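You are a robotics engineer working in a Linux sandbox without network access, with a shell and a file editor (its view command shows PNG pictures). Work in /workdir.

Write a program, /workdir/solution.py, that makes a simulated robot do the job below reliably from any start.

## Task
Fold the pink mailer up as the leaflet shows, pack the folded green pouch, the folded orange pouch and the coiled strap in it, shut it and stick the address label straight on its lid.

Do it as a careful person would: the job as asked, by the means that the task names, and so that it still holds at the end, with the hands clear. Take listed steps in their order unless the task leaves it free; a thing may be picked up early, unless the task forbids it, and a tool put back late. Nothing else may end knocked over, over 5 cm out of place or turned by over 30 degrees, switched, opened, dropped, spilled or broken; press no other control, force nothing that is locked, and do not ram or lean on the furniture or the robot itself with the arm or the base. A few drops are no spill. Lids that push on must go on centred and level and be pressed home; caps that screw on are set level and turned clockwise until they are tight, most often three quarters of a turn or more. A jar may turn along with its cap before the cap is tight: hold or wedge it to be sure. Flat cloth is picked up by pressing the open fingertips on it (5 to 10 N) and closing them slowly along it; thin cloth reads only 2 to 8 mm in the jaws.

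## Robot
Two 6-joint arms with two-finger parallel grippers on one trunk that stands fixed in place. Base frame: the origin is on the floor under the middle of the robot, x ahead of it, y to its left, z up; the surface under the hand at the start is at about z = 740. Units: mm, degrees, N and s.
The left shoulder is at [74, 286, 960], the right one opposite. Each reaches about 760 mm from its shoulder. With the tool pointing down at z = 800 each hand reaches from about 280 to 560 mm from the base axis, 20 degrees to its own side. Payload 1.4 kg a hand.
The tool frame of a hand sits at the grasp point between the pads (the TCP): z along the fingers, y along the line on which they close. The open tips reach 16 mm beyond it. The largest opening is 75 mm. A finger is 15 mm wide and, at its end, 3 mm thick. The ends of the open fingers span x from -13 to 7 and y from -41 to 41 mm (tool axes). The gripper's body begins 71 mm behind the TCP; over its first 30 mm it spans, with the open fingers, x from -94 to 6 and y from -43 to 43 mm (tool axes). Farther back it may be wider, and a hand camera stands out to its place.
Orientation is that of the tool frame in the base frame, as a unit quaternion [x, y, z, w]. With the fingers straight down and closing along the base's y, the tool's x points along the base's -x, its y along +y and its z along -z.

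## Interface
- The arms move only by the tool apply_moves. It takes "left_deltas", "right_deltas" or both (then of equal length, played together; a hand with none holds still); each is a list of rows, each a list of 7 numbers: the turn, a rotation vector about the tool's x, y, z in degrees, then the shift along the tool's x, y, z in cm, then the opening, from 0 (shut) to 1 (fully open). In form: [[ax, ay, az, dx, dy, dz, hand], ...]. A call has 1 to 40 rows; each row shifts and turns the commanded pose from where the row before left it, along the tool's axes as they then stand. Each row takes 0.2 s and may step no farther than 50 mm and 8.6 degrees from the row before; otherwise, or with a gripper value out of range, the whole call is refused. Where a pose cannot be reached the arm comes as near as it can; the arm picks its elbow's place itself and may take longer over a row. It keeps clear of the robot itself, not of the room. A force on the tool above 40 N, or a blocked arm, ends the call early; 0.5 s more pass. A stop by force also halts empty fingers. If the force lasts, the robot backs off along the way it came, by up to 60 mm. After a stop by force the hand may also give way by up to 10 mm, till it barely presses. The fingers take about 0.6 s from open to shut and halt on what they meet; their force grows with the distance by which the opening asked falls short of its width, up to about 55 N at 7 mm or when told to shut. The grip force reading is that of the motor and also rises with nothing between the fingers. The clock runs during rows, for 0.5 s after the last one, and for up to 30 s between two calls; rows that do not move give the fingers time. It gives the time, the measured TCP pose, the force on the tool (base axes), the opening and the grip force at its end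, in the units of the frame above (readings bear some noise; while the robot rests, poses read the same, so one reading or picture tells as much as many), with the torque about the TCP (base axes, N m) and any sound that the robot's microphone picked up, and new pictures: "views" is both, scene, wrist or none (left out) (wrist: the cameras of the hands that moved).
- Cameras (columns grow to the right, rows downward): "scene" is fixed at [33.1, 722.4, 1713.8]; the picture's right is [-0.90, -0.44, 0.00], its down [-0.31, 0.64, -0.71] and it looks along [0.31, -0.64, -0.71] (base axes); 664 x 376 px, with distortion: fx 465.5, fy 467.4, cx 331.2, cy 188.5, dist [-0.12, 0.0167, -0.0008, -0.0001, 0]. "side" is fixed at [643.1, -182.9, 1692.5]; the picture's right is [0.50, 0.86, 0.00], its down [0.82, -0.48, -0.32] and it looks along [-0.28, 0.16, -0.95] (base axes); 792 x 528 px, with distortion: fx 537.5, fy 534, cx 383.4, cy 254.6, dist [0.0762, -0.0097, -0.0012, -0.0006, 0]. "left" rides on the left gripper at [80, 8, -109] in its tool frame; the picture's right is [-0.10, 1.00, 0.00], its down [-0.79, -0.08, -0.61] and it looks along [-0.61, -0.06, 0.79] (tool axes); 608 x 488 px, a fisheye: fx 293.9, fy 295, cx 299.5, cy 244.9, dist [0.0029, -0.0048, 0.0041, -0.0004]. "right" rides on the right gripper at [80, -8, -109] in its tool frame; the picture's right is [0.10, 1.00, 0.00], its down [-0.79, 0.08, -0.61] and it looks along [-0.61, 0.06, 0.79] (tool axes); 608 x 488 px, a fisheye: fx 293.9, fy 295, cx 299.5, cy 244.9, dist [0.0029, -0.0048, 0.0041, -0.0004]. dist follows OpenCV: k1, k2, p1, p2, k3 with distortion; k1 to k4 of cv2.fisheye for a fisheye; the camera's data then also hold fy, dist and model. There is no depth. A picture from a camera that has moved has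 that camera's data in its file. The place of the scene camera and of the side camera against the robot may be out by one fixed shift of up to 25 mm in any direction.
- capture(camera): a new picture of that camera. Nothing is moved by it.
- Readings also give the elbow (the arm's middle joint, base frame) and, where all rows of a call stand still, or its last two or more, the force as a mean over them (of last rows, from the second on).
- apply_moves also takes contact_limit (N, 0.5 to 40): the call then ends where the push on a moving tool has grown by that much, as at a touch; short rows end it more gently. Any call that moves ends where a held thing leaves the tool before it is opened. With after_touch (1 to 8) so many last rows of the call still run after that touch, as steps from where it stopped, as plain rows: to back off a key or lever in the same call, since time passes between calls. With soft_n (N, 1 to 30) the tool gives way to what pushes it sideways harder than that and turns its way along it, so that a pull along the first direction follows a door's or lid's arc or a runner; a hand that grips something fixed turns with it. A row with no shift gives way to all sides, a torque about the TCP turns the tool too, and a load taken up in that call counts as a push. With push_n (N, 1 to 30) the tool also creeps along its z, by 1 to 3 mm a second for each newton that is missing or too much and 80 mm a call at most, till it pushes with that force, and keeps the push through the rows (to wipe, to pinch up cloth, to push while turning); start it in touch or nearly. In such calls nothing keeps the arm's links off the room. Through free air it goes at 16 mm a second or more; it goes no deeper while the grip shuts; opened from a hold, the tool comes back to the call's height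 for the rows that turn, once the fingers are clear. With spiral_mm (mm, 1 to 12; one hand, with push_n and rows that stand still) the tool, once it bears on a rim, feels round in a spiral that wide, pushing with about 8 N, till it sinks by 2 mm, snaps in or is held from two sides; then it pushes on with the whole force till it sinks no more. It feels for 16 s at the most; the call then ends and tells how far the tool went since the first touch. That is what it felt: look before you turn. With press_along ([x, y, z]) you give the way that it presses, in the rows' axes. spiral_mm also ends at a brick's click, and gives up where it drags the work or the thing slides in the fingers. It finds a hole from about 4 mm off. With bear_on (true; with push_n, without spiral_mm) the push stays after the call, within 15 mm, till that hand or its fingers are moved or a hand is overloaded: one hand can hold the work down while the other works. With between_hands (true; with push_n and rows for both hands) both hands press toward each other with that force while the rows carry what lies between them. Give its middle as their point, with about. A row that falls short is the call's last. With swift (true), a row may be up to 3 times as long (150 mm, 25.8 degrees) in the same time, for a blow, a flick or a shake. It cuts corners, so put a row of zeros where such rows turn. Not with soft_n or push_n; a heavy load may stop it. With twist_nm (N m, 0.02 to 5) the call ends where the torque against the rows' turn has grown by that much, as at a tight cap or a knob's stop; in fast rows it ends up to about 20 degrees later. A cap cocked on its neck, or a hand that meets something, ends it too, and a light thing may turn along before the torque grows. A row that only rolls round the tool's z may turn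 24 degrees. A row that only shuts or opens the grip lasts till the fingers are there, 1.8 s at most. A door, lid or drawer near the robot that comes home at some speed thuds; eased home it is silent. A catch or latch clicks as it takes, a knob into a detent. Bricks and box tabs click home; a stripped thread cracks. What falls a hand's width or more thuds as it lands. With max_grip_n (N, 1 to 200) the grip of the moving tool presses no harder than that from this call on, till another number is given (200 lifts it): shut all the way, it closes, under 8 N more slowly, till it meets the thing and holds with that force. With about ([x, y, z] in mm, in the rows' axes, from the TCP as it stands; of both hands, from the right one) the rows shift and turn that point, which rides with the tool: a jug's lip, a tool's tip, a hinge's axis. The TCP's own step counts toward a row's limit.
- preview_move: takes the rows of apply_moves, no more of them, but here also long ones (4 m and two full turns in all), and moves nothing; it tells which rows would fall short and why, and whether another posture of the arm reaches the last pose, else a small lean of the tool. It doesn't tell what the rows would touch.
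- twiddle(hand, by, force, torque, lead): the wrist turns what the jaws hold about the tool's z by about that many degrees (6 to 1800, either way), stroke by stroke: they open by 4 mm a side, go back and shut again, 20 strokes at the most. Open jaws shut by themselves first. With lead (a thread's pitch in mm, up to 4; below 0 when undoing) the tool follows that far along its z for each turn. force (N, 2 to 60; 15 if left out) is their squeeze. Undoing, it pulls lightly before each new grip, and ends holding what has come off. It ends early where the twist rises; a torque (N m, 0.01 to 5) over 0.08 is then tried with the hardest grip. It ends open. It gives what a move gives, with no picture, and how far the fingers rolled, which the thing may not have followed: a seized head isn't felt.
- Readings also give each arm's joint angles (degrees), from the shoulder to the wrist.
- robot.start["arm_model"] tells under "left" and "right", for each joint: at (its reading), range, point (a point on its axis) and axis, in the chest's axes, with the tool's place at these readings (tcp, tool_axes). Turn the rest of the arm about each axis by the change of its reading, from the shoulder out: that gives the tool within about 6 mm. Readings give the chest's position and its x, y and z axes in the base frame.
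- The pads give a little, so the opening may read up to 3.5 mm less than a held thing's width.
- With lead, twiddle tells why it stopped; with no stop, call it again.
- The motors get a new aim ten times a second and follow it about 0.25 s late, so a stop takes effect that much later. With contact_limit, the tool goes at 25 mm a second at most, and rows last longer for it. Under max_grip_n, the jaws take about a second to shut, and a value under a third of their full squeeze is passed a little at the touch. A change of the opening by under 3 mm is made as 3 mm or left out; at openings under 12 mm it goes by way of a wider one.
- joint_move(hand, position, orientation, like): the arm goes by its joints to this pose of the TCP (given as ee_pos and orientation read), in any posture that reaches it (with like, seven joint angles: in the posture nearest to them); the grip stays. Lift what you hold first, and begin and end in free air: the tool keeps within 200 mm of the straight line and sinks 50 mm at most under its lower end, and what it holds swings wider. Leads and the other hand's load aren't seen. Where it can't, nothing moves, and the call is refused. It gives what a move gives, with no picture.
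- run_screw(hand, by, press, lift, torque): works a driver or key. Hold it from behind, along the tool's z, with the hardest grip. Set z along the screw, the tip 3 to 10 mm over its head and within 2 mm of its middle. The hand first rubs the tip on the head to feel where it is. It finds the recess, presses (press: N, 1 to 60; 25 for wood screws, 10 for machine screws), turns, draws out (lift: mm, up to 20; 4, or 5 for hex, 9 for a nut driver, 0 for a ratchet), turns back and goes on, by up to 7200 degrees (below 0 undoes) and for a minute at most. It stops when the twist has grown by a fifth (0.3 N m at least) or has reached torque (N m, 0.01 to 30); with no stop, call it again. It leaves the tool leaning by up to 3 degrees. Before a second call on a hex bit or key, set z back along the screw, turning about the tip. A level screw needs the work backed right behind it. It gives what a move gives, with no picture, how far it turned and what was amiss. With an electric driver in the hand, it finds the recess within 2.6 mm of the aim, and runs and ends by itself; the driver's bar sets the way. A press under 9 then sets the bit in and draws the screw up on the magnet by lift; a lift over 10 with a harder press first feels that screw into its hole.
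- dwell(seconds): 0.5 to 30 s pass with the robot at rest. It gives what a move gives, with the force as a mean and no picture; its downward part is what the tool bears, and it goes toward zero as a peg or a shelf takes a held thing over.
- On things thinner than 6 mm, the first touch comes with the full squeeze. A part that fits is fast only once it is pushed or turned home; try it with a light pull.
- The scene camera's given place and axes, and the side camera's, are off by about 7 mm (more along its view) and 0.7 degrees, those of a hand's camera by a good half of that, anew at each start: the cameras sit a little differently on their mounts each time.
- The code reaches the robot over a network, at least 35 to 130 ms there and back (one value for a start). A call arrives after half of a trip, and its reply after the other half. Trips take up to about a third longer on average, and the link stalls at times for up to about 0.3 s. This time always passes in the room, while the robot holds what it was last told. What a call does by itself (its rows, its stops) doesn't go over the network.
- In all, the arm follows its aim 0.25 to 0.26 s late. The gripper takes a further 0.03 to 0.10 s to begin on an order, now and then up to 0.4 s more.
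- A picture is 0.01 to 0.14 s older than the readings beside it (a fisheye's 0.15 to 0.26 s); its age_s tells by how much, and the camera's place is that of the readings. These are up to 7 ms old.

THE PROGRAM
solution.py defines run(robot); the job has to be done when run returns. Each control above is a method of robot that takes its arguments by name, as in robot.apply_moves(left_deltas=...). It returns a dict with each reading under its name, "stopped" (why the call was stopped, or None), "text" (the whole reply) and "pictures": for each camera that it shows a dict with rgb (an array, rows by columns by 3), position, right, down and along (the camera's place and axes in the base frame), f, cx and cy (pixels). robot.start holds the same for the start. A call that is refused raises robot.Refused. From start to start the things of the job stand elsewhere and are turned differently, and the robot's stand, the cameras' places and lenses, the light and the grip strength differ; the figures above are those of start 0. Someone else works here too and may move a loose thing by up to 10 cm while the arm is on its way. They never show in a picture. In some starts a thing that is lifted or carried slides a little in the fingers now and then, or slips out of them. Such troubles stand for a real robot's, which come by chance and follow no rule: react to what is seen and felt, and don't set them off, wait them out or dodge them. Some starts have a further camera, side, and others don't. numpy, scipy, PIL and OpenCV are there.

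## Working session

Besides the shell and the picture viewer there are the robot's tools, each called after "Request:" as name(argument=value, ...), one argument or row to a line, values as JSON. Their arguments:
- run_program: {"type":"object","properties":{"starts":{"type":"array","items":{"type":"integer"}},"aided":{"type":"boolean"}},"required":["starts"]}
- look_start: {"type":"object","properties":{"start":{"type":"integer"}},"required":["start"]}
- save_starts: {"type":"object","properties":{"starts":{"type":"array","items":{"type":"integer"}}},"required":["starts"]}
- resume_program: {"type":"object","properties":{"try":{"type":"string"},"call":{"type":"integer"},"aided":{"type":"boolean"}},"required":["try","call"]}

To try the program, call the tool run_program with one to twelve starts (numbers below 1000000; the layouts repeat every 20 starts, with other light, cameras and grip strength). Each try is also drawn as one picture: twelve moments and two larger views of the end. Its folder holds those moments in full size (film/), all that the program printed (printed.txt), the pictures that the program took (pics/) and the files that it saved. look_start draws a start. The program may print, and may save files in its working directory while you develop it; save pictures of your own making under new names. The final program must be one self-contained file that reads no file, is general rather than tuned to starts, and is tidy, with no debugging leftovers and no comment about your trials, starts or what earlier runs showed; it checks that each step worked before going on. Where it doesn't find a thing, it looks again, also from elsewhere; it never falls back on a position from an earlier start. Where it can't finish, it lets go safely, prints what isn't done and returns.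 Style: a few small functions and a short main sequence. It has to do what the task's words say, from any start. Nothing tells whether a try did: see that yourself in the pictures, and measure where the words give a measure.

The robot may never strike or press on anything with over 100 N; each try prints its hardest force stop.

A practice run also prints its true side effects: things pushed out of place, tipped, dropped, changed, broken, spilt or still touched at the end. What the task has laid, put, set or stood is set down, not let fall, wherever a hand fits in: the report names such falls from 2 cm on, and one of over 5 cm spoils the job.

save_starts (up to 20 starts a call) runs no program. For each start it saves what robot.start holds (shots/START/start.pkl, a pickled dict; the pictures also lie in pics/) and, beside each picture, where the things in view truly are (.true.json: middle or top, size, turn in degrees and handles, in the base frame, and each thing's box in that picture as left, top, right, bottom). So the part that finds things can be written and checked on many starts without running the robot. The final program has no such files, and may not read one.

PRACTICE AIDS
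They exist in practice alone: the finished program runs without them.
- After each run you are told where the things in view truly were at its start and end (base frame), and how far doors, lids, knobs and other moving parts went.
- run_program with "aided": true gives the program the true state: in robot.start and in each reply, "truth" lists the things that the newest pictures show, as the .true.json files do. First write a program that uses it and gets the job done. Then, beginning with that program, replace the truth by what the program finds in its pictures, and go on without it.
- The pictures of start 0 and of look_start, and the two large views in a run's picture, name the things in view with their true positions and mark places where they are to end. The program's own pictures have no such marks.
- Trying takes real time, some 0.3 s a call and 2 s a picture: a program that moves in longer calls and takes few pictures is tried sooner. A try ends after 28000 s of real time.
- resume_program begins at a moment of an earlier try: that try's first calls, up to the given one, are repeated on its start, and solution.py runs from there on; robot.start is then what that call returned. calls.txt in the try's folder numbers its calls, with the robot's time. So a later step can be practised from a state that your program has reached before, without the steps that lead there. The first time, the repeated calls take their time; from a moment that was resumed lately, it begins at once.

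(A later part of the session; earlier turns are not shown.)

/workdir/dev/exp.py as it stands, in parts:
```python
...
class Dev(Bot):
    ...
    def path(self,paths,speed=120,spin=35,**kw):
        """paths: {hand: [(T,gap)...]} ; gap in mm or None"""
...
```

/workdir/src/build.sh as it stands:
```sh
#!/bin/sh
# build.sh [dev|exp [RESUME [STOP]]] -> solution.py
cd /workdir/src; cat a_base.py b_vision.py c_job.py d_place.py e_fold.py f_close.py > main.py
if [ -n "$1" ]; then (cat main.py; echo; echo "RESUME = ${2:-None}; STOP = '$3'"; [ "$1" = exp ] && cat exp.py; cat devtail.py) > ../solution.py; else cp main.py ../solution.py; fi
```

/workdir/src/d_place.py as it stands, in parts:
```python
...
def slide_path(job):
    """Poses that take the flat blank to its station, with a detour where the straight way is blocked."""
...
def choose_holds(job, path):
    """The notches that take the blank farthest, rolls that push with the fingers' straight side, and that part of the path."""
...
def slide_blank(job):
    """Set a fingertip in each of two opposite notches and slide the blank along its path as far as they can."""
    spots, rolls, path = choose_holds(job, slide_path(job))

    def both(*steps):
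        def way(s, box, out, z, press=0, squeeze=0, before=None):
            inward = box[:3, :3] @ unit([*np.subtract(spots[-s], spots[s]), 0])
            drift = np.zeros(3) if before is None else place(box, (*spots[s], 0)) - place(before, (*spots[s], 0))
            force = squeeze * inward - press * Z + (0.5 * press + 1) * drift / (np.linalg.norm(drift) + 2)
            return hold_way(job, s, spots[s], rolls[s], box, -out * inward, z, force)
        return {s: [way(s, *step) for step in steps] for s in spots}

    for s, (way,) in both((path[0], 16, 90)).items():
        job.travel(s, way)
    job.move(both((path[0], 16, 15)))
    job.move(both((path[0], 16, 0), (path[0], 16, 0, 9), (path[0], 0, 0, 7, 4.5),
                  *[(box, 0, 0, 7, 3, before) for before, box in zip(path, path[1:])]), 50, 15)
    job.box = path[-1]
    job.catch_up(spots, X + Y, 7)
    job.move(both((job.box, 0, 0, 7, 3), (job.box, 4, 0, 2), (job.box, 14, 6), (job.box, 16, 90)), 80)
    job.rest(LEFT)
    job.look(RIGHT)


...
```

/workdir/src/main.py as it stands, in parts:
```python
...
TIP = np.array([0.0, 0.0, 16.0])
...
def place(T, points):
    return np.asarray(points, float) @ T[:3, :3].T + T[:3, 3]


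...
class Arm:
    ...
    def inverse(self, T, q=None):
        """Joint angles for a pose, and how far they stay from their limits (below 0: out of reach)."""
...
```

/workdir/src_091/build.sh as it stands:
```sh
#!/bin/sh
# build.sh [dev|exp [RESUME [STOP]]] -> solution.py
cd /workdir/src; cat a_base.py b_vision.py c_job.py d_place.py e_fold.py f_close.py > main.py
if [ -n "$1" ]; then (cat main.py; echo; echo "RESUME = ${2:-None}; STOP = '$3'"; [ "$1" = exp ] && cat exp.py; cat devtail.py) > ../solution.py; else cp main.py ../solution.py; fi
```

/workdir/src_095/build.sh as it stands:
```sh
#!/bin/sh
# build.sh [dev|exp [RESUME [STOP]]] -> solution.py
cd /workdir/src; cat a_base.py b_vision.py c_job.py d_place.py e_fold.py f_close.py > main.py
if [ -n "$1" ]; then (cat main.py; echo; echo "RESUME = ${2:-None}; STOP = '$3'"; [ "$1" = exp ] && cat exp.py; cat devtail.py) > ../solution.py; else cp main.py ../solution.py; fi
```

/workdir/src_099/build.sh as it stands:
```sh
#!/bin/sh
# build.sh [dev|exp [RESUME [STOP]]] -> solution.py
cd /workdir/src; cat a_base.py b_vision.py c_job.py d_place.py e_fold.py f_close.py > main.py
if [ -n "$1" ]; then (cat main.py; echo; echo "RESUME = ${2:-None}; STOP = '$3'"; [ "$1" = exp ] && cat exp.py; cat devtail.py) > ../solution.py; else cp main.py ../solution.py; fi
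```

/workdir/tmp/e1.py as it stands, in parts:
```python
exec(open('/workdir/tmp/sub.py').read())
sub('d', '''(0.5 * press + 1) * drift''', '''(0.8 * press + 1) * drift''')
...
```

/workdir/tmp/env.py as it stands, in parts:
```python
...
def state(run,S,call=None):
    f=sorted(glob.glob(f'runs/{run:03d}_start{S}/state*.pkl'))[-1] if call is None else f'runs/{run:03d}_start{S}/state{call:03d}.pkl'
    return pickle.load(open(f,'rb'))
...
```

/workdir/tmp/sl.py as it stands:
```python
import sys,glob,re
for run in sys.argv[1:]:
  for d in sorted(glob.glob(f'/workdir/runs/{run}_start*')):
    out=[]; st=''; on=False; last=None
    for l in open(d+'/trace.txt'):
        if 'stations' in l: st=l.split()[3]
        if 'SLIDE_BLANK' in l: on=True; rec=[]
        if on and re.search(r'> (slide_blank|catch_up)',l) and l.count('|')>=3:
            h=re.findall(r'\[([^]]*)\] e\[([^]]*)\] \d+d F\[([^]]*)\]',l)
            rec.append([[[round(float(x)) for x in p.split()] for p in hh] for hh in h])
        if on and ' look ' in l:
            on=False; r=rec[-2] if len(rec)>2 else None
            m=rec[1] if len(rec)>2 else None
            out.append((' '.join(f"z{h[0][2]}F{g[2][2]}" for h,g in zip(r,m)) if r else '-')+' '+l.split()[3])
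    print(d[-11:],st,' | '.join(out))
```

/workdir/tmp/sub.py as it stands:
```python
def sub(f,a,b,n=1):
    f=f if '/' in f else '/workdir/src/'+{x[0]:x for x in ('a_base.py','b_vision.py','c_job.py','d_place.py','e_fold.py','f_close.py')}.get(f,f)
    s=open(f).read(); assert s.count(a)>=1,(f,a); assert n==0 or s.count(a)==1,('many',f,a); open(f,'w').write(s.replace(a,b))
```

```bash
cd /workdir && ls runs/103_start45 | tr '\n' ' '; grep -n -A12 "^127 " runs/103_start45/trace.txt | cut -c1-260; sed -n 125,131p runs/103_start45/calls.txt | cut -c1-300
```

```text
calls.txt film film.png log.txt pics printed.txt solution.py start.pkl state107.pkl state110.pkl state124.pkl state142.pkl state155.pkl state194.pkl state201.pkl trace.txt v110_right.jpg v110_right.pkl v124_right.jpg v124_right.pkl v130_scene.jpg v130_scene.pkl v130_side.jpg v130_side.pkl v142_right.jpg v142_right.pkl v155_right.jpg v155_right.pkl v159_right.jpg v159_right.pkl v162_right.jpg v162_right.pkl v165_right.jpg v165_right.pkl v168_right.jpg v168_right.pkl v171_right.jpg v171_right.pkl v175_left.jpg v175_left.pkl v178_left.jpg v178_left.pkl v181_left.jpg v181_left.pkl v184_left.jpg v184_left.pkl v188_left.jpg v188_left.pkl v193_right.jpg v193_right.pkl v196_scene.jpg v196_scene.pkl v196_side.jpg v196_side.pkl 25:127  163   > slide_blank:1111 | r [120 124 19] e[1 2 4] 1d F[1 4 1] g0.0 | l [-117 121  18] e[ 2 -1 3] 1d F[-0 -1 1] g0.0 | 
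26-128   166  .. slide_blank:1112 ['stopped in row 10 (left hand): the force on the tool passed its limit at 40 N (the readings are from after the stop); the commanded pose is now the measured one']
27-128  166   > slide_blank:1112 | r [121 129  6] e[-23 143  6] 18d F[-0 -3 3] g0.0 | l [-99 122  2] e[-86  1  2] 9d F[-0 -1 -1] g0.0 | Lbe=1 box=(395, -101, -45, 0)
28-128   166  TROUBLE stopped in row 10 (left hand): the force on the tool passed its limit at 40 N (the readings are from after the stop); the commanded pose is now the measured one
29-132  169   > let_go:840 | r [121 117 49] e[-1 2 -5] 0d F[-0 0 -0] g0.0 | box=(394, -101, -46, 0)
30-133  170   > let_go:842 | r [122 112 123] e[-0 -2 -6] 0d F[ 1 2 -2] g0.0 | 
31-134  172   > let_go:844 | r [192 118 137] e[1 4 7] 2d F[1 3 1] g0.0 | 
32-135  174   > rest:811>travel:755 | r [ 86 -161 142] e[-5 1 2] 1d F[1 1 1] g0.0 | 
33-137  177   > let_go:840 | l [-101 121  48] e[-1 -1 -4] 0d F[-0 1 -1] g0.0 | 
34-138  179   > let_go:842 | l [-102 122 124] e[-2 -1 -5] 1d F[-2 -1 -1] g0.0 | 
35-139  180   > let_go:844 | l [-189 120 127] e[-0 -2 -2] 0d F[-1 -2 -1] g0.0 | 
36-140  184   > rest:811>travel:755 | l [-174  67 139] e[ 1 2 -1] 0d F[1 1 0] g0.0 | 
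37-141  185   > view:788>wait:781 | r [ 89 -160 144] e[-3 2 4] 0d F[1 0 1] g0.0 | 
125 158.0 s apply_moves
126 162.2 s apply_moves
127 163.3 s apply_moves
128 165.7 s apply_moves
129 165.8 s capture
130 165.9 s capture
131 166.7 s joint_move
```

```bash
cd /workdir && python - <<'E'
import cv2,numpy as np
a=cv2.imread('runs/103_start45/v130_side.jpg'); b=cv2.imread('runs/103_start45/v130_scene.jpg')
print(a.shape,b.shape)
h=min(a.shape[0],b.shape[0])
a=cv2.resize(a,None,fx=600/a.shape[0],fy=600/a.shape[0]); b=cv2.resize(b,None,fx=600/b.shape[0],fy=600/b.shape[0])
cv2.imwrite('tmp/o.png',np.hstack([a,b])[:, :1800])
E
```

```text
(528, 792, 3) (376, 664, 3)
```

View /workdir/tmp/o.png

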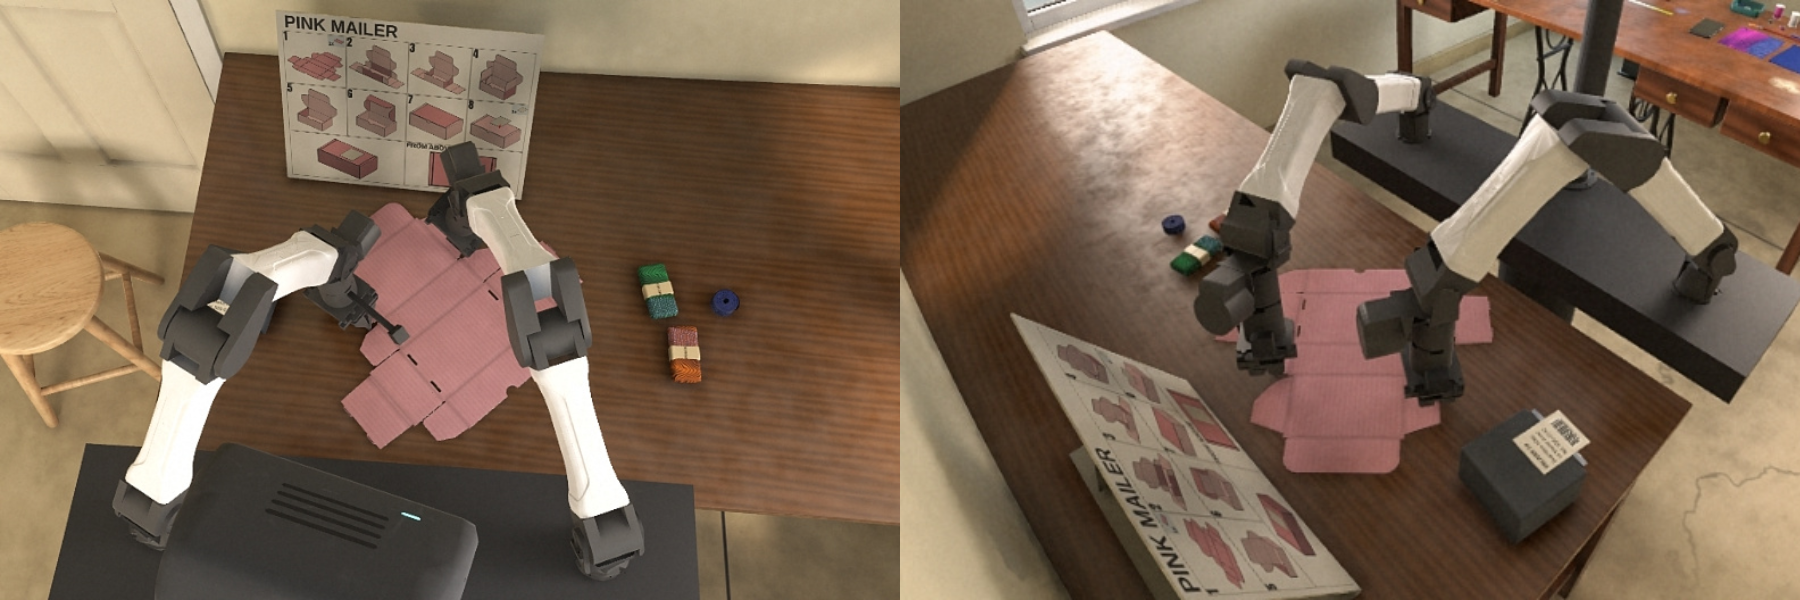

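```bash
cd /workdir && python - <<'E'
exec(open('/workdir/tmp/env.py').read())
job=state(103,45,124)[0]
n=[0]
def play(self,aims,options):
    n[0]+=1
    if n[0]==4:
        for k,a in enumerate(aims[:14]):
            print(k+1,*[ (place(T,TIP).round(), self.arms[s].inverse(T)[0].round()) for s,(T,g) in a.items()])
        raise SystemExit
    for s,(T,g) in aims[-1].items():
        self.arms[s].command=T; self.arms[s].joints=self.arms[s].inverse(T)[0]
type(job).play=play
print(choose_holds(job,slide_path(job))[:2])
slide_blank(job)
E
```

```text
({1: (103, 122), -1: (-103, 122)}, {1: 30, -1: 90})
1 (array([553., -82., 755.]), array([ 23.,  60.,  62.,  38.,  82., -28.])) (array([392.,  83., 746.]), array([26., 45., 94., 44., 88., 84.]))
2 (array([553., -82., 747.]), array([ 23.,  61.,  62.,  37.,  82., -28.])) (array([392.,  83., 739.]), array([26., 46., 94., 43., 88., 84.]))
3 (array([543., -87., 733.]), array([ 23.,  62.,  63.,  38.,  82., -28.])) (array([387.,  87., 731.]), array([26., 47., 95., 43., 89., 84.]))
4 (array([532., -92., 719.]), array([ 23.,  63.,  64.,  38.,  82., -28.])) (array([382.,  92., 723.]), array([26., 48., 95., 43., 90., 84.]))
5 (array([522., -97., 706.]), array([ 23.,  65.,  64.,  39.,  82., -28.])) (array([376.,  97., 715.]), array([26., 49., 96., 43., 90., 84.]))
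6 (array([508., -79., 708.]), array([ 25.,  64.,  65.,  40.,  80., -28.])) (array([400.,  78., 721.]), array([27., 50., 92., 41., 89., 85.]))
7 (array([493., -61., 712.]), array([ 27.,  64.,  65.,  41.,  78., -27.])) (array([424.,  58., 728.]), array([27., 50., 88., 40., 89., 86.]))
8 (array([492., -79., 710.]), array([ 25.,  64.,  65.,  43.,  79., -27.])) (array([434.,  54., 730.]), array([27., 51., 87., 39., 89., 86.]))
9 (array([490., -97., 709.]), array([ 24.,  64.,  64.,  45.,  81., -28.])) (array([445.,  49., 732.]), array([27., 52., 85., 39., 89., 86.]))
10 (array([ 488., -115.,  708.]), array([ 23.,  64.,  64.,  47.,  82., -28.])) (array([456.,  44., 734.]), array([27., 53., 83., 39., 89., 86.]))
11 (array([ 487., -121.,  709.]), array([ 22.,  65.,  64.,  49.,  82., -28.])) (array([458.,  41., 734.]), array([27., 54., 81., 40., 88., 86.]))
12 (array([ 485., -127.,  710.]), array([ 22.,  65.,  63.,  50.,  82., -28.])) (array([460.,  37., 734.]), array([27., 55., 79., 41., 88., 86.]))
13 (array([ 484., -133.,  711.]), array([ 21.,  65.,  62.,  52.,  82., -28.])) (array([462.,  33., 733.]), array([28., 55., 77., 42., 88., 86.]))
14 (array([ 481., -139.,  711.]), array([ 20.,  65.,  63.,  52.,  82., -28.])) (array([464.,  28., 733.]), array([28., 57., 75., 43., 88., 87.]))
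```

```bash
cd /workdir && python - <<'E'
exec(open('/workdir/tmp/sub.py').read())
sub('d',"(path[0], 16, 0, 9), (path[0], 0, 0, 7, 4.5)","(path[0], 16, 0, 8), (path[0], 0, 0, 5.5, 3.5)")
sub('d',"(box, 0, 0, 7, 3, before)","(box, 0, 0, 5.5, 2, before)")
sub('d',"(job.box, 0, 0, 7, 3)","(job.box, 0, 0, 5, 1)")
E
sh src/build.sh dev None fold_walls
```

```text
(no output)
```

Request:
resume_program(
  try="103_start45",
  call=124,
  aided=true,
)

```text
start 45: the program ran to its end; ended at 237 s after 59 calls; force stops 0; side effects: none; picture: runs/104_start45/film.png
truly, at the start (base frame, mm): pink mailer middle [429.0, -98.0, 741.0], turned 22.0 degrees; folded green pouch middle [445.0, -383.0, 749.0], turned -138.0 degrees; pink mailer inside top [428.0, -94.0, 743.0], turned 22.0 degrees; folded orange pouch middle [319.0, -340.0, 749.0], turned 15.0 degrees; coiled strap middle [621.0, -200.0, 749.0], turned 158.0 degrees; address label middle [398.0, 289.0, 815.0], turned -101.0 degrees; pink mailer left lid wing middle [266.0, 23.0, 741.0], turned to 0.0 degrees (shut 90.0, open 0.0); pink mailer left front ear middle [352.0, -221.0, 741.0], turned to -0.0 degrees (shut 90.0, open 0.0); pink mailer left back ear middle [289.0, -62.0, 741.0], turned to 0.0 degrees (shut 90.0, open 0.0); pink mailer lid middle [365.0, 62.0, 741.0], turned to -0.0 degrees (shut 90.0, open 0.0); pink mailer left wall top middle [281.0, -157.0, 741.0], turned to 0.0 degrees (shut 90.0, open 0.0); pink mailer left outer wall middle [312.0, -145.0, 741.0], turned to -0.0 degrees (shut 90.0, open 0.0); pink mailer left inner wall middle [250.0, -170.0, 741.0], turned to 0.0 degrees (shut 90.0, open 0.0); pink mailer back wall middle [397.0, -17.0, 741.0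], turned to -0.0 degrees (shut 90.0, open 0.0); pink mailer tuck flap middle [335.0, 138.0, 741.0], turned to -0.0 degrees (shut 90.0, open 0.0); pink mailer front wall middle [462.0, -178.0, 741.0], turned to 0.0 degrees (shut 90.0, open 0.0)
truly, at the end (base frame, mm): pink mailer middle [342.0, -107.0, 742.0], turned -88.0 degrees; folded green pouch middle [502.0, -421.0, 749.0], turned -166.0 degrees; pink mailer inside top [346.0, -107.0, 743.0], turned -88.0 degrees; folded orange pouch middle [393.0, -460.0, 749.0], turned 3.0 degrees; coiled strap middle [487.0, -530.0, 749.0], turned 177.0 degrees; address label middle [398.0, 289.0, 815.0], turned -101.0 degrees; pink mailer right inner wall middle [350.0, -301.0, 742.0], turned to 0.0 degrees (shut 90.0, open 0.0); pink mailer right wall top middle [349.0, -267.0, 742.0], turned to 0.0 degrees (shut 90.0, open 0.0); pink mailer left inner wall middle [334.0, 86.0, 742.0], turned to 0.0 degrees (shut 90.0, open 0.0); pink mailer left wall top middle [335.0, 53.0, 742.0], turned to 0.0 degrees (shut 90.0, open 0.0); pink mailer right outer wall middle [347.0, -234.0, 742.0], turned to -0.0 degrees (shut 90.0, open 0.0); pink mailer left outer wall middle [337.0, 19.0, 742.0], turned to -0.0 degrees (shut 90.0, open 0.0); pink mailer right front ear middle [261.0, -228.0, 742.0], turned to 0.0 degrees (shut 90.0, open 0.0); pink mailer left front ear middle [252.0, 7.0, 742.0], turned to 0.0 degrees (shut 90.0, open 0.0); pink mailer right back ear middle [432.0, -221.0, 742.0], turned to 0.0 degrees (shut 90.0, open 0.0); pink mailer left back ear middle [423.0, 14.0, 742.0], turned to -0.0 degrees (shut 90.0, open 0.0)
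truly, parts that move: pink mailer left lid wing turns from 90 (shut) to 0 (open) degrees: 0 at the start, -0.1 to 0 on the way, -0.1 at the end; pink mailer left front ear turns from 90 (shut) to 0 (open) degrees: -0 at the start, -0 to -0 on the way, 0 at the end; pink mailer left back ear turns from 90 (shut) to 0 (open) degrees: 0 at the start, 0 to 0 on the way, -0 at the end; pink mailer lid turns from 90 (shut) to 0 (open) degrees: -0 at the start, -0 to 0.2 on the way, 0.2 at the end; pink mailer left wall top turns from 90 (shut) to 0 (open) degrees: 0 at the start, 0 to 0 on the way, 0 at the end; pink mailer left outer wall turns from 90 (shut) to 0 (open) degrees: -0 at the start, -0 to -0 on the way, -0 at the end; pink mailer left inner wall turns from 90 (shut) to 0 (open) degrees: 0 at the start, 0 to 0 on the way, 0 at the end; pink mailer back wall turns from 90 (shut) to 0 (open) degrees: -0 at the start, -0 to -0 on the way, -0 at the end
Stopped: dev stop. Not done: fold walls, fold sides, pack, close mailer, label mailer, check lid.
```

```bash
cd /workdir && python tmp/sl.py 104; for d in runs/104_start45; do grep -E "SLIDE_BLANK|slide_blank|catch_up| look " $d/trace.txt | grep -v travel | cut -c1-190 | head -30; done
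```

```text
104_start45 (335,-120,-90) z1F5 z0F7 (329,-116,-90)
127   157 look (373,-105,-49) err(1,-15,-2)
127   157 SLIDE_BLANK
130  165   > slide_blank:1111 | r [119 124 20] e[-0 2 5] 0d F[0 1 0] g0.0 | l [-119 120  16] e[ 0 -2 1] 1d F[1 1 1] g0.0 | 
131  171   > slide_blank:1112 | r [139 -8  1] e[-5 6 1] 1d F[-0 3 5] g0.0 | l [ -5 121 -0] e[ 7 -0 -0] 2d F[-4 3 7] g0.0 | box=(350, -106, -88, 0)
132  172   > catch_up:777 | r [100 118  1] e[-3 -4 1] 1d F[-3 2 6] g0.0 | l [-98 126 -0] e[ 5 4 -0] 2d F[-3 2 4] g0.0 | box=(347, -107, -90, 0)
133  175   > slide_blank:1116 | r [117 120 88] e[-2 -2 -2] 1d F[ 2 -4 -1] g0.0 | l [-120 121  89] e[-1 -1 -1] 0d F[-2 -5 0] g0.0 | box=(342, -107, -88, 0)
137   182  look (329,-116,-90) err(9,-13,-2)
```

```bash
cd /workdir && sh src/build.sh dev && rm -rf src_105 && cp -r src src_105
```

```text
(no output)
```

Request:
run_program(
  starts=[80,84,85,87,90,91,93,97,98,99,83,86],
  aided=true,
)

```text
start 80: the program ran to its end; ended at 296 s after 213 calls; force stops 6, the hardest at 40 N; side effects: none; picture: runs/105_start80/film.png
truly, at the start (base frame, mm): pink mailer middle [322.0, 18.0, 741.0], turned -101.0 degrees; folded green pouch middle [537.0, -334.0, 749.0], turned -61.0 degrees; pink mailer inside top [326.0, 17.0, 743.0], turned -101.0 degrees; folded orange pouch middle [294.0, -346.0, 749.0], turned -180.0 degrees; coiled strap middle [521.0, -231.0, 749.0], turned 83.0 degrees; address label middle [503.0, 215.0, 815.0], turned -86.0 degrees; pink mailer front wall middle [237.0, 35.0, 741.0], turned to 0.0 degrees (shut 90.0, open 0.0); pink mailer left front ear middle [260.0, 150.0, 741.0], turned to -0.0 degrees (shut 90.0, open 0.0); pink mailer left outer wall middle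 [346.0, 142.0, 741.0], turned to -0.0 degrees (shut 90.0, open 0.0); pink mailer right front ear middle [215.0, -81.0, 741.0], turned to -0.0 degrees (shut 90.0, open 0.0); pink mailer back wall middle [407.0, 1.0, 741.0], turned to -0.0 degrees (shut 90.0, open 0.0); pink mailer left wall top middle [353.0, 175.0, 741.0], turned to 0.0 degrees (shut 90.0, open 0.0); pink mailer right outer wall middle [297.0, -106.0, 741.0], turned to -0.0 degrees (shut 90.0, open 0.0); pink mailer left back ear middle [429.0, 116.0, 741.0], turned to 0.0 degrees (shut 90.0, open 0.0); pink mailer left inner wall middle [359.0, 208.0, 741.0], turned to 0.0 degrees (shut 90.0, open 0.0); pink mailer right wall top middle [291.0, -139.0, 741.0], turned to 0.0 degrees (shut 90.0, open 0.0)
truly, at the end (base frame, mm): pink mailer middle [320.0, 19.0, 742.0], turned -102.0 degrees; folded green pouch middle [474.0, -474.0, 749.0], turned 7.0 degrees; pink mailer inside top [324.0, 18.0, 743.0], turned -102.0 degrees; folded orange pouch middle [351.0, -473.0, 749.0], turned -180.0 degrees; address label middle [503.0, 215.0, 815.0], turned -86.0 degrees; pink mailer right inner wall middle [280.0, -171.0, 742.0], turned to 0.0 degrees (shut 90.0, open 0.0); pink mailer left inner wall middle [360.0, 208.0, 742.0], turned to -0.0 degrees (shut 90.0, open 0.0); pink mailer right wall top middle [287.0, -138.0, 742.0], turned to 0.0 degrees (shut 90.0, open 0.0); pink mailer left wall top middle [353.0, 176.0, 742.0], turned to -0.0 degrees (shut 90.0, open 0.0); pink mailer right outer wall middle [294.0, -105.0, 742.0], turned to 0.0 degrees (shut 90.0, open 0.0); pink mailer left outer wall middle [346.0, 143.0, 742.0], turned to 0.0 degrees (shut 90.0, open 0.0); pink mailer left front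 ear middle [260.0, 151.0, 742.0], turned to 0.0 degrees (shut 90.0, open 0.0); pink mailer right back ear middle [380.0, -114.0, 742.0], turned to 0.0 degrees (shut 90.0, open 0.0); pink mailer right front ear middle [212.0, -79.0, 742.0], turned to 0.0 degrees (shut 90.0, open 0.0); pink mailer left back ear middle [428.0, 116.0, 742.0], turned to 0.0 degrees (shut 90.0, open 0.0); pink mailer right lid wing middle [468.0, -122.0, 742.0], turned to 0.0 degrees (shut 90.0, open 0.0)
truly, parts that move: pink mailer front wall turns from 90 (shut) to 0 (open) degrees: 0 at the start, 0 to 0 on the way, 0 at the end; pink mailer left front ear turns from 90 (shut) to 0 (open) degrees: -0 at the start, -0 to -0 on the way, 0 at the end; pink mailer left outer wall turns from 90 (shut) to 0 (open) degrees: -0 at the start, -0 to -0 on the way, 0 at the end; pink mailer right front ear turns from 90 (shut) to 0 (open) degrees: -0 at the start, -0 to -0 on the way, 0 at the end; pink mailer back wall turns from 90 (shut) to 0 (open) degrees: -0 at the start, -0 to -0 on the way, -0 at the end; pink mailer left wall top turns from 90 (shut) to 0 (open) degrees: 0 at the start, 0 to 0 on the way, -0 at the end; pink mailer right outer wall turns from 90 (shut) to 0 (open) degrees: -0 at the start, -0 to -0 on the way, 0 at the end; pink mailer left back ear turns from 90 (shut) to 0 (open) degrees: 0 at the start, 0 to 0 on the way, 0 at the end
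slide the blank: stopped in row 3 (left hand): the force on the tool passed its limit at 40 N (the readings are from after the stop); the commanded pose is now the measured one
slide the blank: stopped in row 9 (left hand): the force on the tool passed its limit at 40 N (the readings are from after the stop); the commanded pose is now the measured one
slide the blank: stopped in row 9 (left hand): the force on the tool passed its limit at 40 N (the readings are from after the stop); the commanded pose is now the measured one
slide the blank: stopped in row 9 (left hand): the force on the tool passed its limit at 40 N (the readings are from after the stop); the commanded pose is now the measured one
slide the blank: stopped in row 8 (left hand): the force on the tool passed its limit at 40 N (the readings are from after the stop); the commanded pose is now the measured one
slide the blank: stopped in row 3 (left hand): the force on the tool passed its limit at 40 N (the readings are from after the stop); the commanded pose is now the measured one
Stopped: could not slide the blank. Not done: make room, fold walls, fold sides, pack, close mailer, label mailer, check lid.

start 84: the program ran to its end; ended at 1037 s after 623 calls; force stops 0; side effects: none; picture: runs/105_start84/film.png
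truly, at the start (base frame, mm): pink mailer middle [447.0, 64.0, 741.0], turned -76.0 degrees; folded green pouch middle [686.0, -60.0, 749.0], turned 18.0 degrees; pink mailer inside top [451.0, 65.0, 743.0], turned -76.0 degrees; folded orange pouch middle [635.0, -327.0, 749.0], turned 23.0 degrees; coiled strap middle [368.0, -267.0, 749.0], turned -122.0 degrees; address label middle [580.0, 397.0, 815.0], turned -115.0 degrees; pink mailer left inner wall middle [399.0, 251.0, 741.0], turned to 0.0 degrees (shut 90.0, open 0.0); pink mailer left wall top middle [407.0, 219.0, 741.0], turned to 0.0 degrees (shut 90.0, open 0.0); pink mailer left front ear middle [335.0, 156.0, 741.0], turned to -0.0 degrees (shut 90.0, open 0.0); pink mailer left outer wall middle [416.0, 186.0, 741.0], turned to -0.0 degrees (shut 90.0, open 0.0); label feeder middle [618.0, 379.0, 777.0], turned -115.0 degrees; pink mailer left back ear middle [501.0, 199.0, 741.0], turned to 0.0 degrees (shut 90.0, open 0.0)
truly, at the end (base frame, mm): pink mailer middle [462.0, -1.0, 741.0], turned -106.0 degrees; folded green pouch middle [476.0, 16.0, 752.0], turned 74.0 degrees; pink mailer inside top [465.0, -2.0, 743.0], turned -106.0 degrees; folded orange pouch middle [477.0, 17.0, 770.0], turned 75.0 degrees; coiled strap middle [464.0, -55.0, 752.0], turned 30.0 degrees; address label middle [457.0, -23.0, 802.0], turned -107.0 degrees; pink mailer right wall top middle [435.0, -90.0, 803.0], turned to 85.4 degrees (shut 90.0, open 0.0); pink mailer left wall top middle [488.0, 88.0, 803.0], turned to 85.3 degrees (shut 90.0, open 0.0); pink mailer left front ear middle [457.0, 97.0, 771.0], turned to 89.5 degrees (shut 90.0, open 0.0); pink mailer right outer wall middle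 [434.0, -93.0, 772.0], turned to 89.6 degrees (shut 90.0, open 0.0); pink mailer right back ear middle [465.0, -98.0, 770.0], turned to 89.5 degrees (shut 90.0, open 0.0); pink mailer right lid wing middle [438.0, -82.0, 778.0], turned to 89.9 degrees (shut 90.0, open 0.0); pink mailer left outer wall middle [489.0, 91.0, 772.0], turned to 89.6 degrees (shut 90.0, open 0.0); pink mailer right inner wall middle [436.0, -86.0, 773.0], turned to 93.9 degrees (shut 90.0, open 0.0); pink mailer left lid wing middle [485.0, 77.0, 778.0], turned to 97.5 degrees (shut 90.0, open 0.0); pink mailer left inner wall middle [487.0, 85.0, 773.0], turned to 94.0 degrees (shut 90.0, open 0.0)
truly, parts that move: pink mailer left inner wall turns from 90 (shut) to 0 (open) degrees: 0 at the start, 0 to 109.2 on the way, 94 at the end; pink mailer left wall top turns from 90 (shut) to 0 (open) degrees: 0 at the start, 0 to 98.4 on the way, 85.3 at the end; pink mailer left front ear turns from 90 (shut) to 0 (open) degrees: -0 at the start, -35.9 to 155.6 on the way, 89.5 at the end; pink mailer left outer wall turns from 90 (shut) to 0 (open) degrees: -0 at the start, -0.1 to 90.4 on the way, 89.6 at the end; pink mailer left back ear turns from 90 (shut) to 0 (open) degrees: 0 at the start, -32.7 to 154.1 on the way, 89.5 at the end; pink mailer right inner wall turns from 90 (shut) to 0 (open) degrees: 0 at the start, 0 to 110.7 on the way, 93.9 at the end; pink mailer right front ear turns from 90 (shut) to 0 (open) degrees: -0 at the start, -35.9 to 154.6 on the way, 89.5 at the end; pink mailer right wall top turns from 90 (shut) to 0 (open) degrees: 0 at the start, 0 to 99.1 on the way, 85.4 at the end
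The mailer is folded, packed, shut and labelled.

start 85: the program ran to its end; ended at 1139 s after 641 calls; force stops 1, the hardest at 40 N; side effects: none; picture: runs/105_start85/film.png
truly, at the start (base frame, mm): pink mailer middle [429.0, -98.0, 741.0], turned 22.0 degrees; folded green pouch middle [445.0, -383.0, 749.0], turned -138.0 degrees; pink mailer inside top [428.0, -94.0, 743.0], turned 22.0 degrees; folded orange pouch middle [319.0, -340.0, 749.0], turned 15.0 degrees; coiled strap middle [621.0, -200.0, 749.0], turned 158.0 degrees; address label middle [398.0, 289.0, 815.0], turned -101.0 degrees; pink mailer left lid wing middle [266.0, 23.0, 741.0], turned to 0.0 degrees (shut 90.0, open 0.0); pink mailer left back ear middle [289.0, -62.0, 741.0], turned to 0.0 degrees (shut 90.0, open 0.0); pink mailer lid middle [365.0, 62.0, 741.0], turned to -0.0 degrees (shut 90.0, open 0.0); pink mailer back wall middle [397.0, -17.0, 741.0], turned to -0.0 degrees (shut 90.0, open 0.0); pink mailer tuck flap middle [335.0, 138.0, 741.0], turned to -0.0 degrees (shut 90.0, open 0.0); pink mailer left front ear middle [352.0, -221.0, 741.0], turned to -0.0 degrees (shut 90.0, open 0.0); pink mailer left outer wall middle [312.0, -145.0, 741.0], turned to -0.0 degrees (shut 90.0, open 0.0); pink mailer left wall top middle [281.0, -157.0, 741.0], turned to 0.0 degrees (shut 90.0, open 0.0); pink mailer left inner wall middle [250.0, -170.0, 741.0], turned to 0.0 degrees (shut 90.0, open 0.0); pink mailer front wall middle [462.0, -178.0, 741.0], turned to 0.0 degrees (shut 90.0, open 0.0)
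truly, at the end (base frame, mm): pink mailer middle [426.0, -90.0, 741.0], turned -91.0 degrees; folded green pouch middle [434.0, -71.0, 752.0], turned -91.0 degrees; pink mailer inside top [430.0, -90.0, 743.0], turned -91.0 degrees; folded orange pouch middle [431.0, -69.0, 770.0], turned 90.0 degrees; coiled strap middle [436.0, -149.0, 752.0], turned -35.0 degrees; address label middle [430.0, -112.0, 802.0], turned -99.0 degrees; pink mailer right wall top middle [424.0, -183.0, 802.0], turned to 90.9 degrees (shut 90.0, open 0.0); pink mailer left wall top middle [428.0, 2.0, 803.0], turned to 89.3 degrees (shut 90.0, open 0.0); pink mailer right outer wall middle [423.0, -186.0, 772.0], turned to 89.6 degrees (shut 90.0, open 0.0); pink mailer right lid wing middle [424.0, -173.0, 778.0], turned to 95.0 degrees (shut 90.0, open 0.0); pink mailer right inner wall middle [424.0, -179.0, 772.0], turned to 88.5 degrees (shut 90.0, open 0.0); pink mailer left outer wall middle [428.0, 6.0, 772.0], turned to 89.5 degrees (shut 90.0, open 0.0); pink mailer left lid wing middle [428.0, -7.0, 778.0], turned to 93.3 degrees (shut 90.0, open 0.0); pink mailer left inner wall middle [427.0, -2.0, 773.0], turned to 90.0 degrees (shut 90.0, open 0.0); pink mailer right back ear middle [454.0, -184.0, 770.0], turned to 89.5 degrees (shut 90.0, open 0.0); pink mailer lid middle [426.0, -90.0, 800.0], turned to 91.0 degrees (shut 90.0, open 0.0)
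truly, parts that move: pink mailer left lid wing turns from 90 (shut) to 0 (open) degrees: 0 at the start, 0 to 164.8 on the way, 93.3 at the end; pink mailer left back ear turns from 90 (shut) to 0 (open) degrees: 0 at the start, -32.3 to 146.1 on the way, 89.5 at the end; pink mailer lid turns from 90 (shut) to 0 (open) degrees: -0 at the start, -16.1 to 91.3 on the way, 91 at the end; pink mailer back wall turns from 90 (shut) to 0 (open) degrees: -0 at the start, -0 to 149.2 on the way, 91.1 at the end; pink mailer tuck flap turns from 90 (shut) to 0 (open) degrees: -0 at the start, -0.5 to 158.6 on the way, 89.8 at the end; pink mailer left front ear turns from 90 (shut) to 0 (open) degrees: -0 at the start, -34 to 155.1 on the way, 89.5 at the end; pink mailer left outer wall turns from 90 (shut) to 0 (open) degrees: -0 at the start, -0.1 to 90.6 on the way, 89.5 at the end; pink mailer left wall top turns from 90 (shut) to 0 (open) degrees: 0 at the start, -0.3 to 98.1 on the way, 89.3 at the end
roll a side over: stopped in row 5 (right hand): the force on the tool passed its limit at 40 N (the readings are from after the stop); the commanded pose is now the measured one
The mailer is folded, packed, shut and labelled.

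start 87: the program ran to its end; ended at 1056 s after 641 calls; force stops 0; side effects: none; picture: runs/105_start87/film.png
truly, at the start (base frame, mm): pink mailer middle [373.0, 73.0, 741.0], turned -71.0 degrees; folded green pouch middle [603.0, -192.0, 749.0], turned 157.0 degrees; pink mailer inside top [377.0, 74.0, 743.0], turned -71.0 degrees; folded orange pouch middle [429.0, -267.0, 749.0], turned 166.0 degrees; coiled strap middle [681.0, -70.0, 749.0], turned 79.0 degrees; address label middle [565.0, 396.0, 815.0], turned -108.0 degrees; pink mailer left outer wall middle [333.0, 193.0, 741.0], turned to -0.0 degrees (shut 90.0, open 0.0); pink mailer left front ear middle [254.0, 157.0, 741.0], turned to -0.0 degrees (shut 90.0, open 0.0); pink mailer left wall top middle [322.0, 225.0, 741.0], turned to 0.0 degrees (shut 90.0, open 0.0); pink mailer left inner wall middle [311.0, 256.0, 741.0], turned to 0.0 degrees (shut 90.0, open 0.0); pink mailer front wall middle [291.0, 45.0, 741.0], turned to 0.0 degrees (shut 90.0, open 0.0); pink mailer left back ear middle [417.0, 211.0, 741.0], turned to 0.0 degrees (shut 90.0, open 0.0); pink mailer right front ear middle [329.0, -66.0, 741.0], turned to -0.0 degrees (shut 90.0, open 0.0); pink mailer back wall middle [456.0, 101.0, 741.0], turned to -0.0 degrees (shut 90.0, open 0.0); pink mailer right inner wall middle [435.0, -111.0, 741.0], turned to 0.0 degrees (shut 90.0, open 0.0); pink mailer right wall top middle [424.0, -79.0, 741.0], turned to 0.0 degrees (shut 90.0, open 0.0)
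truly, at the end (base frame, mm): pink mailer middle [433.0, -6.0, 741.0], turned -95.0 degrees; address label middle [431.0, -26.0, 802.0], turned -95.0 degrees; pink mailer right wall top middle [425.0, -98.0, 803.0], turned to 84.5 degrees (shut 90.0, open 0.0); pink mailer left wall top middle [440.0, 86.0, 803.0], turned to 84.6 degrees (shut 90.0, open 0.0); pink mailer right outer wall middle [425.0, -102.0, 772.0], turned to 89.6 degrees (shut 90.0, open 0.0); pink mailer left outer wall middle [440.0, 90.0, 772.0], turned to 89.6 degrees (shut 90.0, open 0.0); pink mailer right inner wall middle [425.0, -95.0, 773.0], turned to 94.8 degrees (shut 90.0, open 0.0); pink mailer left inner wall middle [440.0, 83.0, 773.0], turned to 94.7 degrees (shut 90.0, open 0.0); pink mailer lid middle [433.0, -6.0, 800.0], turned to 91.2 degrees (shut 90.0, open 0.0); pink mailer front wall middle [376.0, -1.0, 772.0], turned to 89.2 degrees (shut 90.0, open 0.0); pink mailer back wall middle [488.0, -10.0, 772.0], turned to 91.2 degrees (shut 90.0, open 0.0); label feeder middle [606.0, 383.0, 777.0], turned -108.0 degrees
truly, parts that move: pink mailer left outer wall turns from 90 (shut) to 0 (open) degrees: -0 at the start, -0.1 to 90.4 on the way, 89.6 at the end; pink mailer left front ear turns from 90 (shut) to 0 (open) degrees: -0 at the start, -28 to 156.4 on the way, 89.5 at the end; pink mailer left wall top turns from 90 (shut) to 0 (open) degrees: 0 at the start, 0 to 99.3 on the way, 84.6 at the end; pink mailer left inner wall turns from 90 (shut) to 0 (open) degrees: 0 at the start, 0 to 110.2 on the way, 94.7 at the end; pink mailer front wall turns from 90 (shut) to 0 (open) degrees: 0 at the start, 0 to 147.1 on the way, 89.2 at the end; pink mailer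 left back ear turns from 90 (shut) to 0 (open) degrees: 0 at the start, -34 to 151.4 on the way, 89.5 at the end; pink mailer right front ear turns from 90 (shut) to 0 (open) degrees: -0 at the start, -28 to 157.2 on the way, 89.5 at the end; pink mailer back wall turns from 90 (shut) to 0 (open) degrees: -0 at the start, -0 to 149.7 on the way, 91.2 at the end
shut the lid: the lid is caught
The mailer is folded, packed, shut and labelled.

start 90: the program ran to its end; ended at 1081 s after 623 calls; force stops 0; side effects: none; picture: runs/105_start90/film.png
truly, at the start (base frame, mm): pink mailer middle [313.0, 71.0, 741.0], turned -98.0 degrees; folded green pouch middle [635.0, -221.0, 749.0], turned 103.0 degrees; pink mailer inside top [317.0, 70.0, 743.0], turned -98.0 degrees; folded orange pouch middle [494.0, -282.0, 749.0], turned -168.0 degrees; coiled strap middle [522.0, -165.0, 749.0], turned -100.0 degrees; address label middle [445.0, 348.0, 815.0], turned -122.0 degrees; pink mailer left outer wall middle [331.0, 196.0, 741.0], turned to -0.0 degrees (shut 90.0, open 0.0); pink mailer left back ear middle [414.0, 175.0, 741.0], turned to 0.0 degrees (shut 90.0, open 0.0); pink mailer left wall top middle [336.0, 229.0, 741.0], turned to 0.0 degrees (shut 90.0, open 0.0); pink mailer left inner wall middle [340.0, 262.0, 741.0], turned to 0.0 degrees (shut 90.0, open 0.0); pink mailer back wall middle [399.0, 58.0, 741.0], turned to -0.0 degrees (shut 90.0, open 0.0); pink mailer left front ear middle [245.0, 199.0, 741.0], turned to -0.0 degrees (shut 90.0, open 0.0); pink mailer left lid wing middle [499.0, 152.0, 741.0], turned to 0.0 degrees (shut 90.0, open 0.0); pink mailer front wall middle [227.0, 83.0, 741.0], turned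 to 0.0 degrees (shut 90.0, open 0.0); label feeder middle [482.0, 325.0, 777.0], turned -122.0 degrees; pink mailer lid middle [483.0, 46.0, 741.0], turned to -0.0 degrees (shut 90.0, open 0.0)
truly, at the end (base frame, mm): pink mailer middle [464.0, -62.0, 741.0], turned -107.0 degrees; folded green pouch middle [479.0, -49.0, 752.0], turned -104.0 degrees; pink mailer inside top [468.0, -63.0, 743.0], turned -107.0 degrees; folded orange pouch middle [480.0, -52.0, 770.0], turned -111.0 degrees; coiled strap middle [461.0, -121.0, 752.0], turned 53.0 degrees; address label middle [459.0, -83.0, 802.0], turned -107.0 degrees; pink mailer right wall top middle [437.0, -150.0, 803.0], turned to 83.9 degrees (shut 90.0, open 0.0); pink mailer left wall top middle [491.0, 27.0, 803.0], turned to 90.0 degrees (shut 90.0, open 0.0); pink mailer right outer wall middle [436.0, -154.0, 772.0], turned to 89.6 degrees (shut 90.0, open 0.0); pink mailer right back ear middle [466.0, -159.0, 770.0], turned to 89.5 degrees (shut 90.0, open 0.0); pink mailer right lid wing middle [440.0, -142.0, 778.0], turned to 92.1 degrees (shut 90.0, open 0.0); pink mailer left front ear middle [460.0, 36.0, 771.0], turned to 89.5 degrees (shut 90.0, open 0.0); pink mailer right inner wall middle [438.0, -147.0, 773.0], turned to 95.4 degrees (shut 90.0, open 0.0); pink mailer right front ear middle [406.0, -141.0, 771.0], turned to 89.5 degrees (shut 90.0, open 0.0); pink mailer left outer wall middle [492.0, 30.0, 772.0], turned to 89.5 degrees (shut 90.0, open 0.0); pink mailer left lid wing middle [489.0, 17.0, 778.0], turned to 94.8 degrees (shut 90.0, open 0.0)
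truly, parts that move: pink mailer left outer wall turns from 90 (shut) to 0 (open) degrees: -0 at the start, -0.1 to 90.4 on the way, 89.5 at the end; pink mailer left back ear turns from 90 (shut) to 0 (open) degrees: 0 at the start, -50.8 to 153.9 on the way, 89.5 at the end; pink mailer left wall top turns from 90 (shut) to 0 (open) degrees: 0 at the start, -0.3 to 98.2 on the way, 90 at the end; pink mailer left inner wall turns from 90 (shut) to 0 (open) degrees: 0 at the start, 0 to 111.3 on the way, 89.3 at the end; pink mailer back wall turns from 90 (shut) to 0 (open) degrees: -0 at the start, -0 to 154.1 on the way, 91.2 at the end; pink mailer left front ear turns from 90 (shut) to 0 (open) degrees: -0 at the start, -47.2 to 153.3 on the way, 89.5 at the end; pink mailer left lid wing turns from 90 (shut) to 0 (open) degrees: 0 at the start, 0 to 171.1 on the way, 94.8 at the end; pink mailer front wall turns from 90 (shut) to 0 (open) degrees: 0 at the start, 0 to 151.6 on the way, 89.3 at the end
The mailer is folded, packed, shut and labelled.

start 91: the program ran to its end; ended at 1104 s after 641 calls; force stops 0; side effects: none; picture: runs/105_start91/film.png
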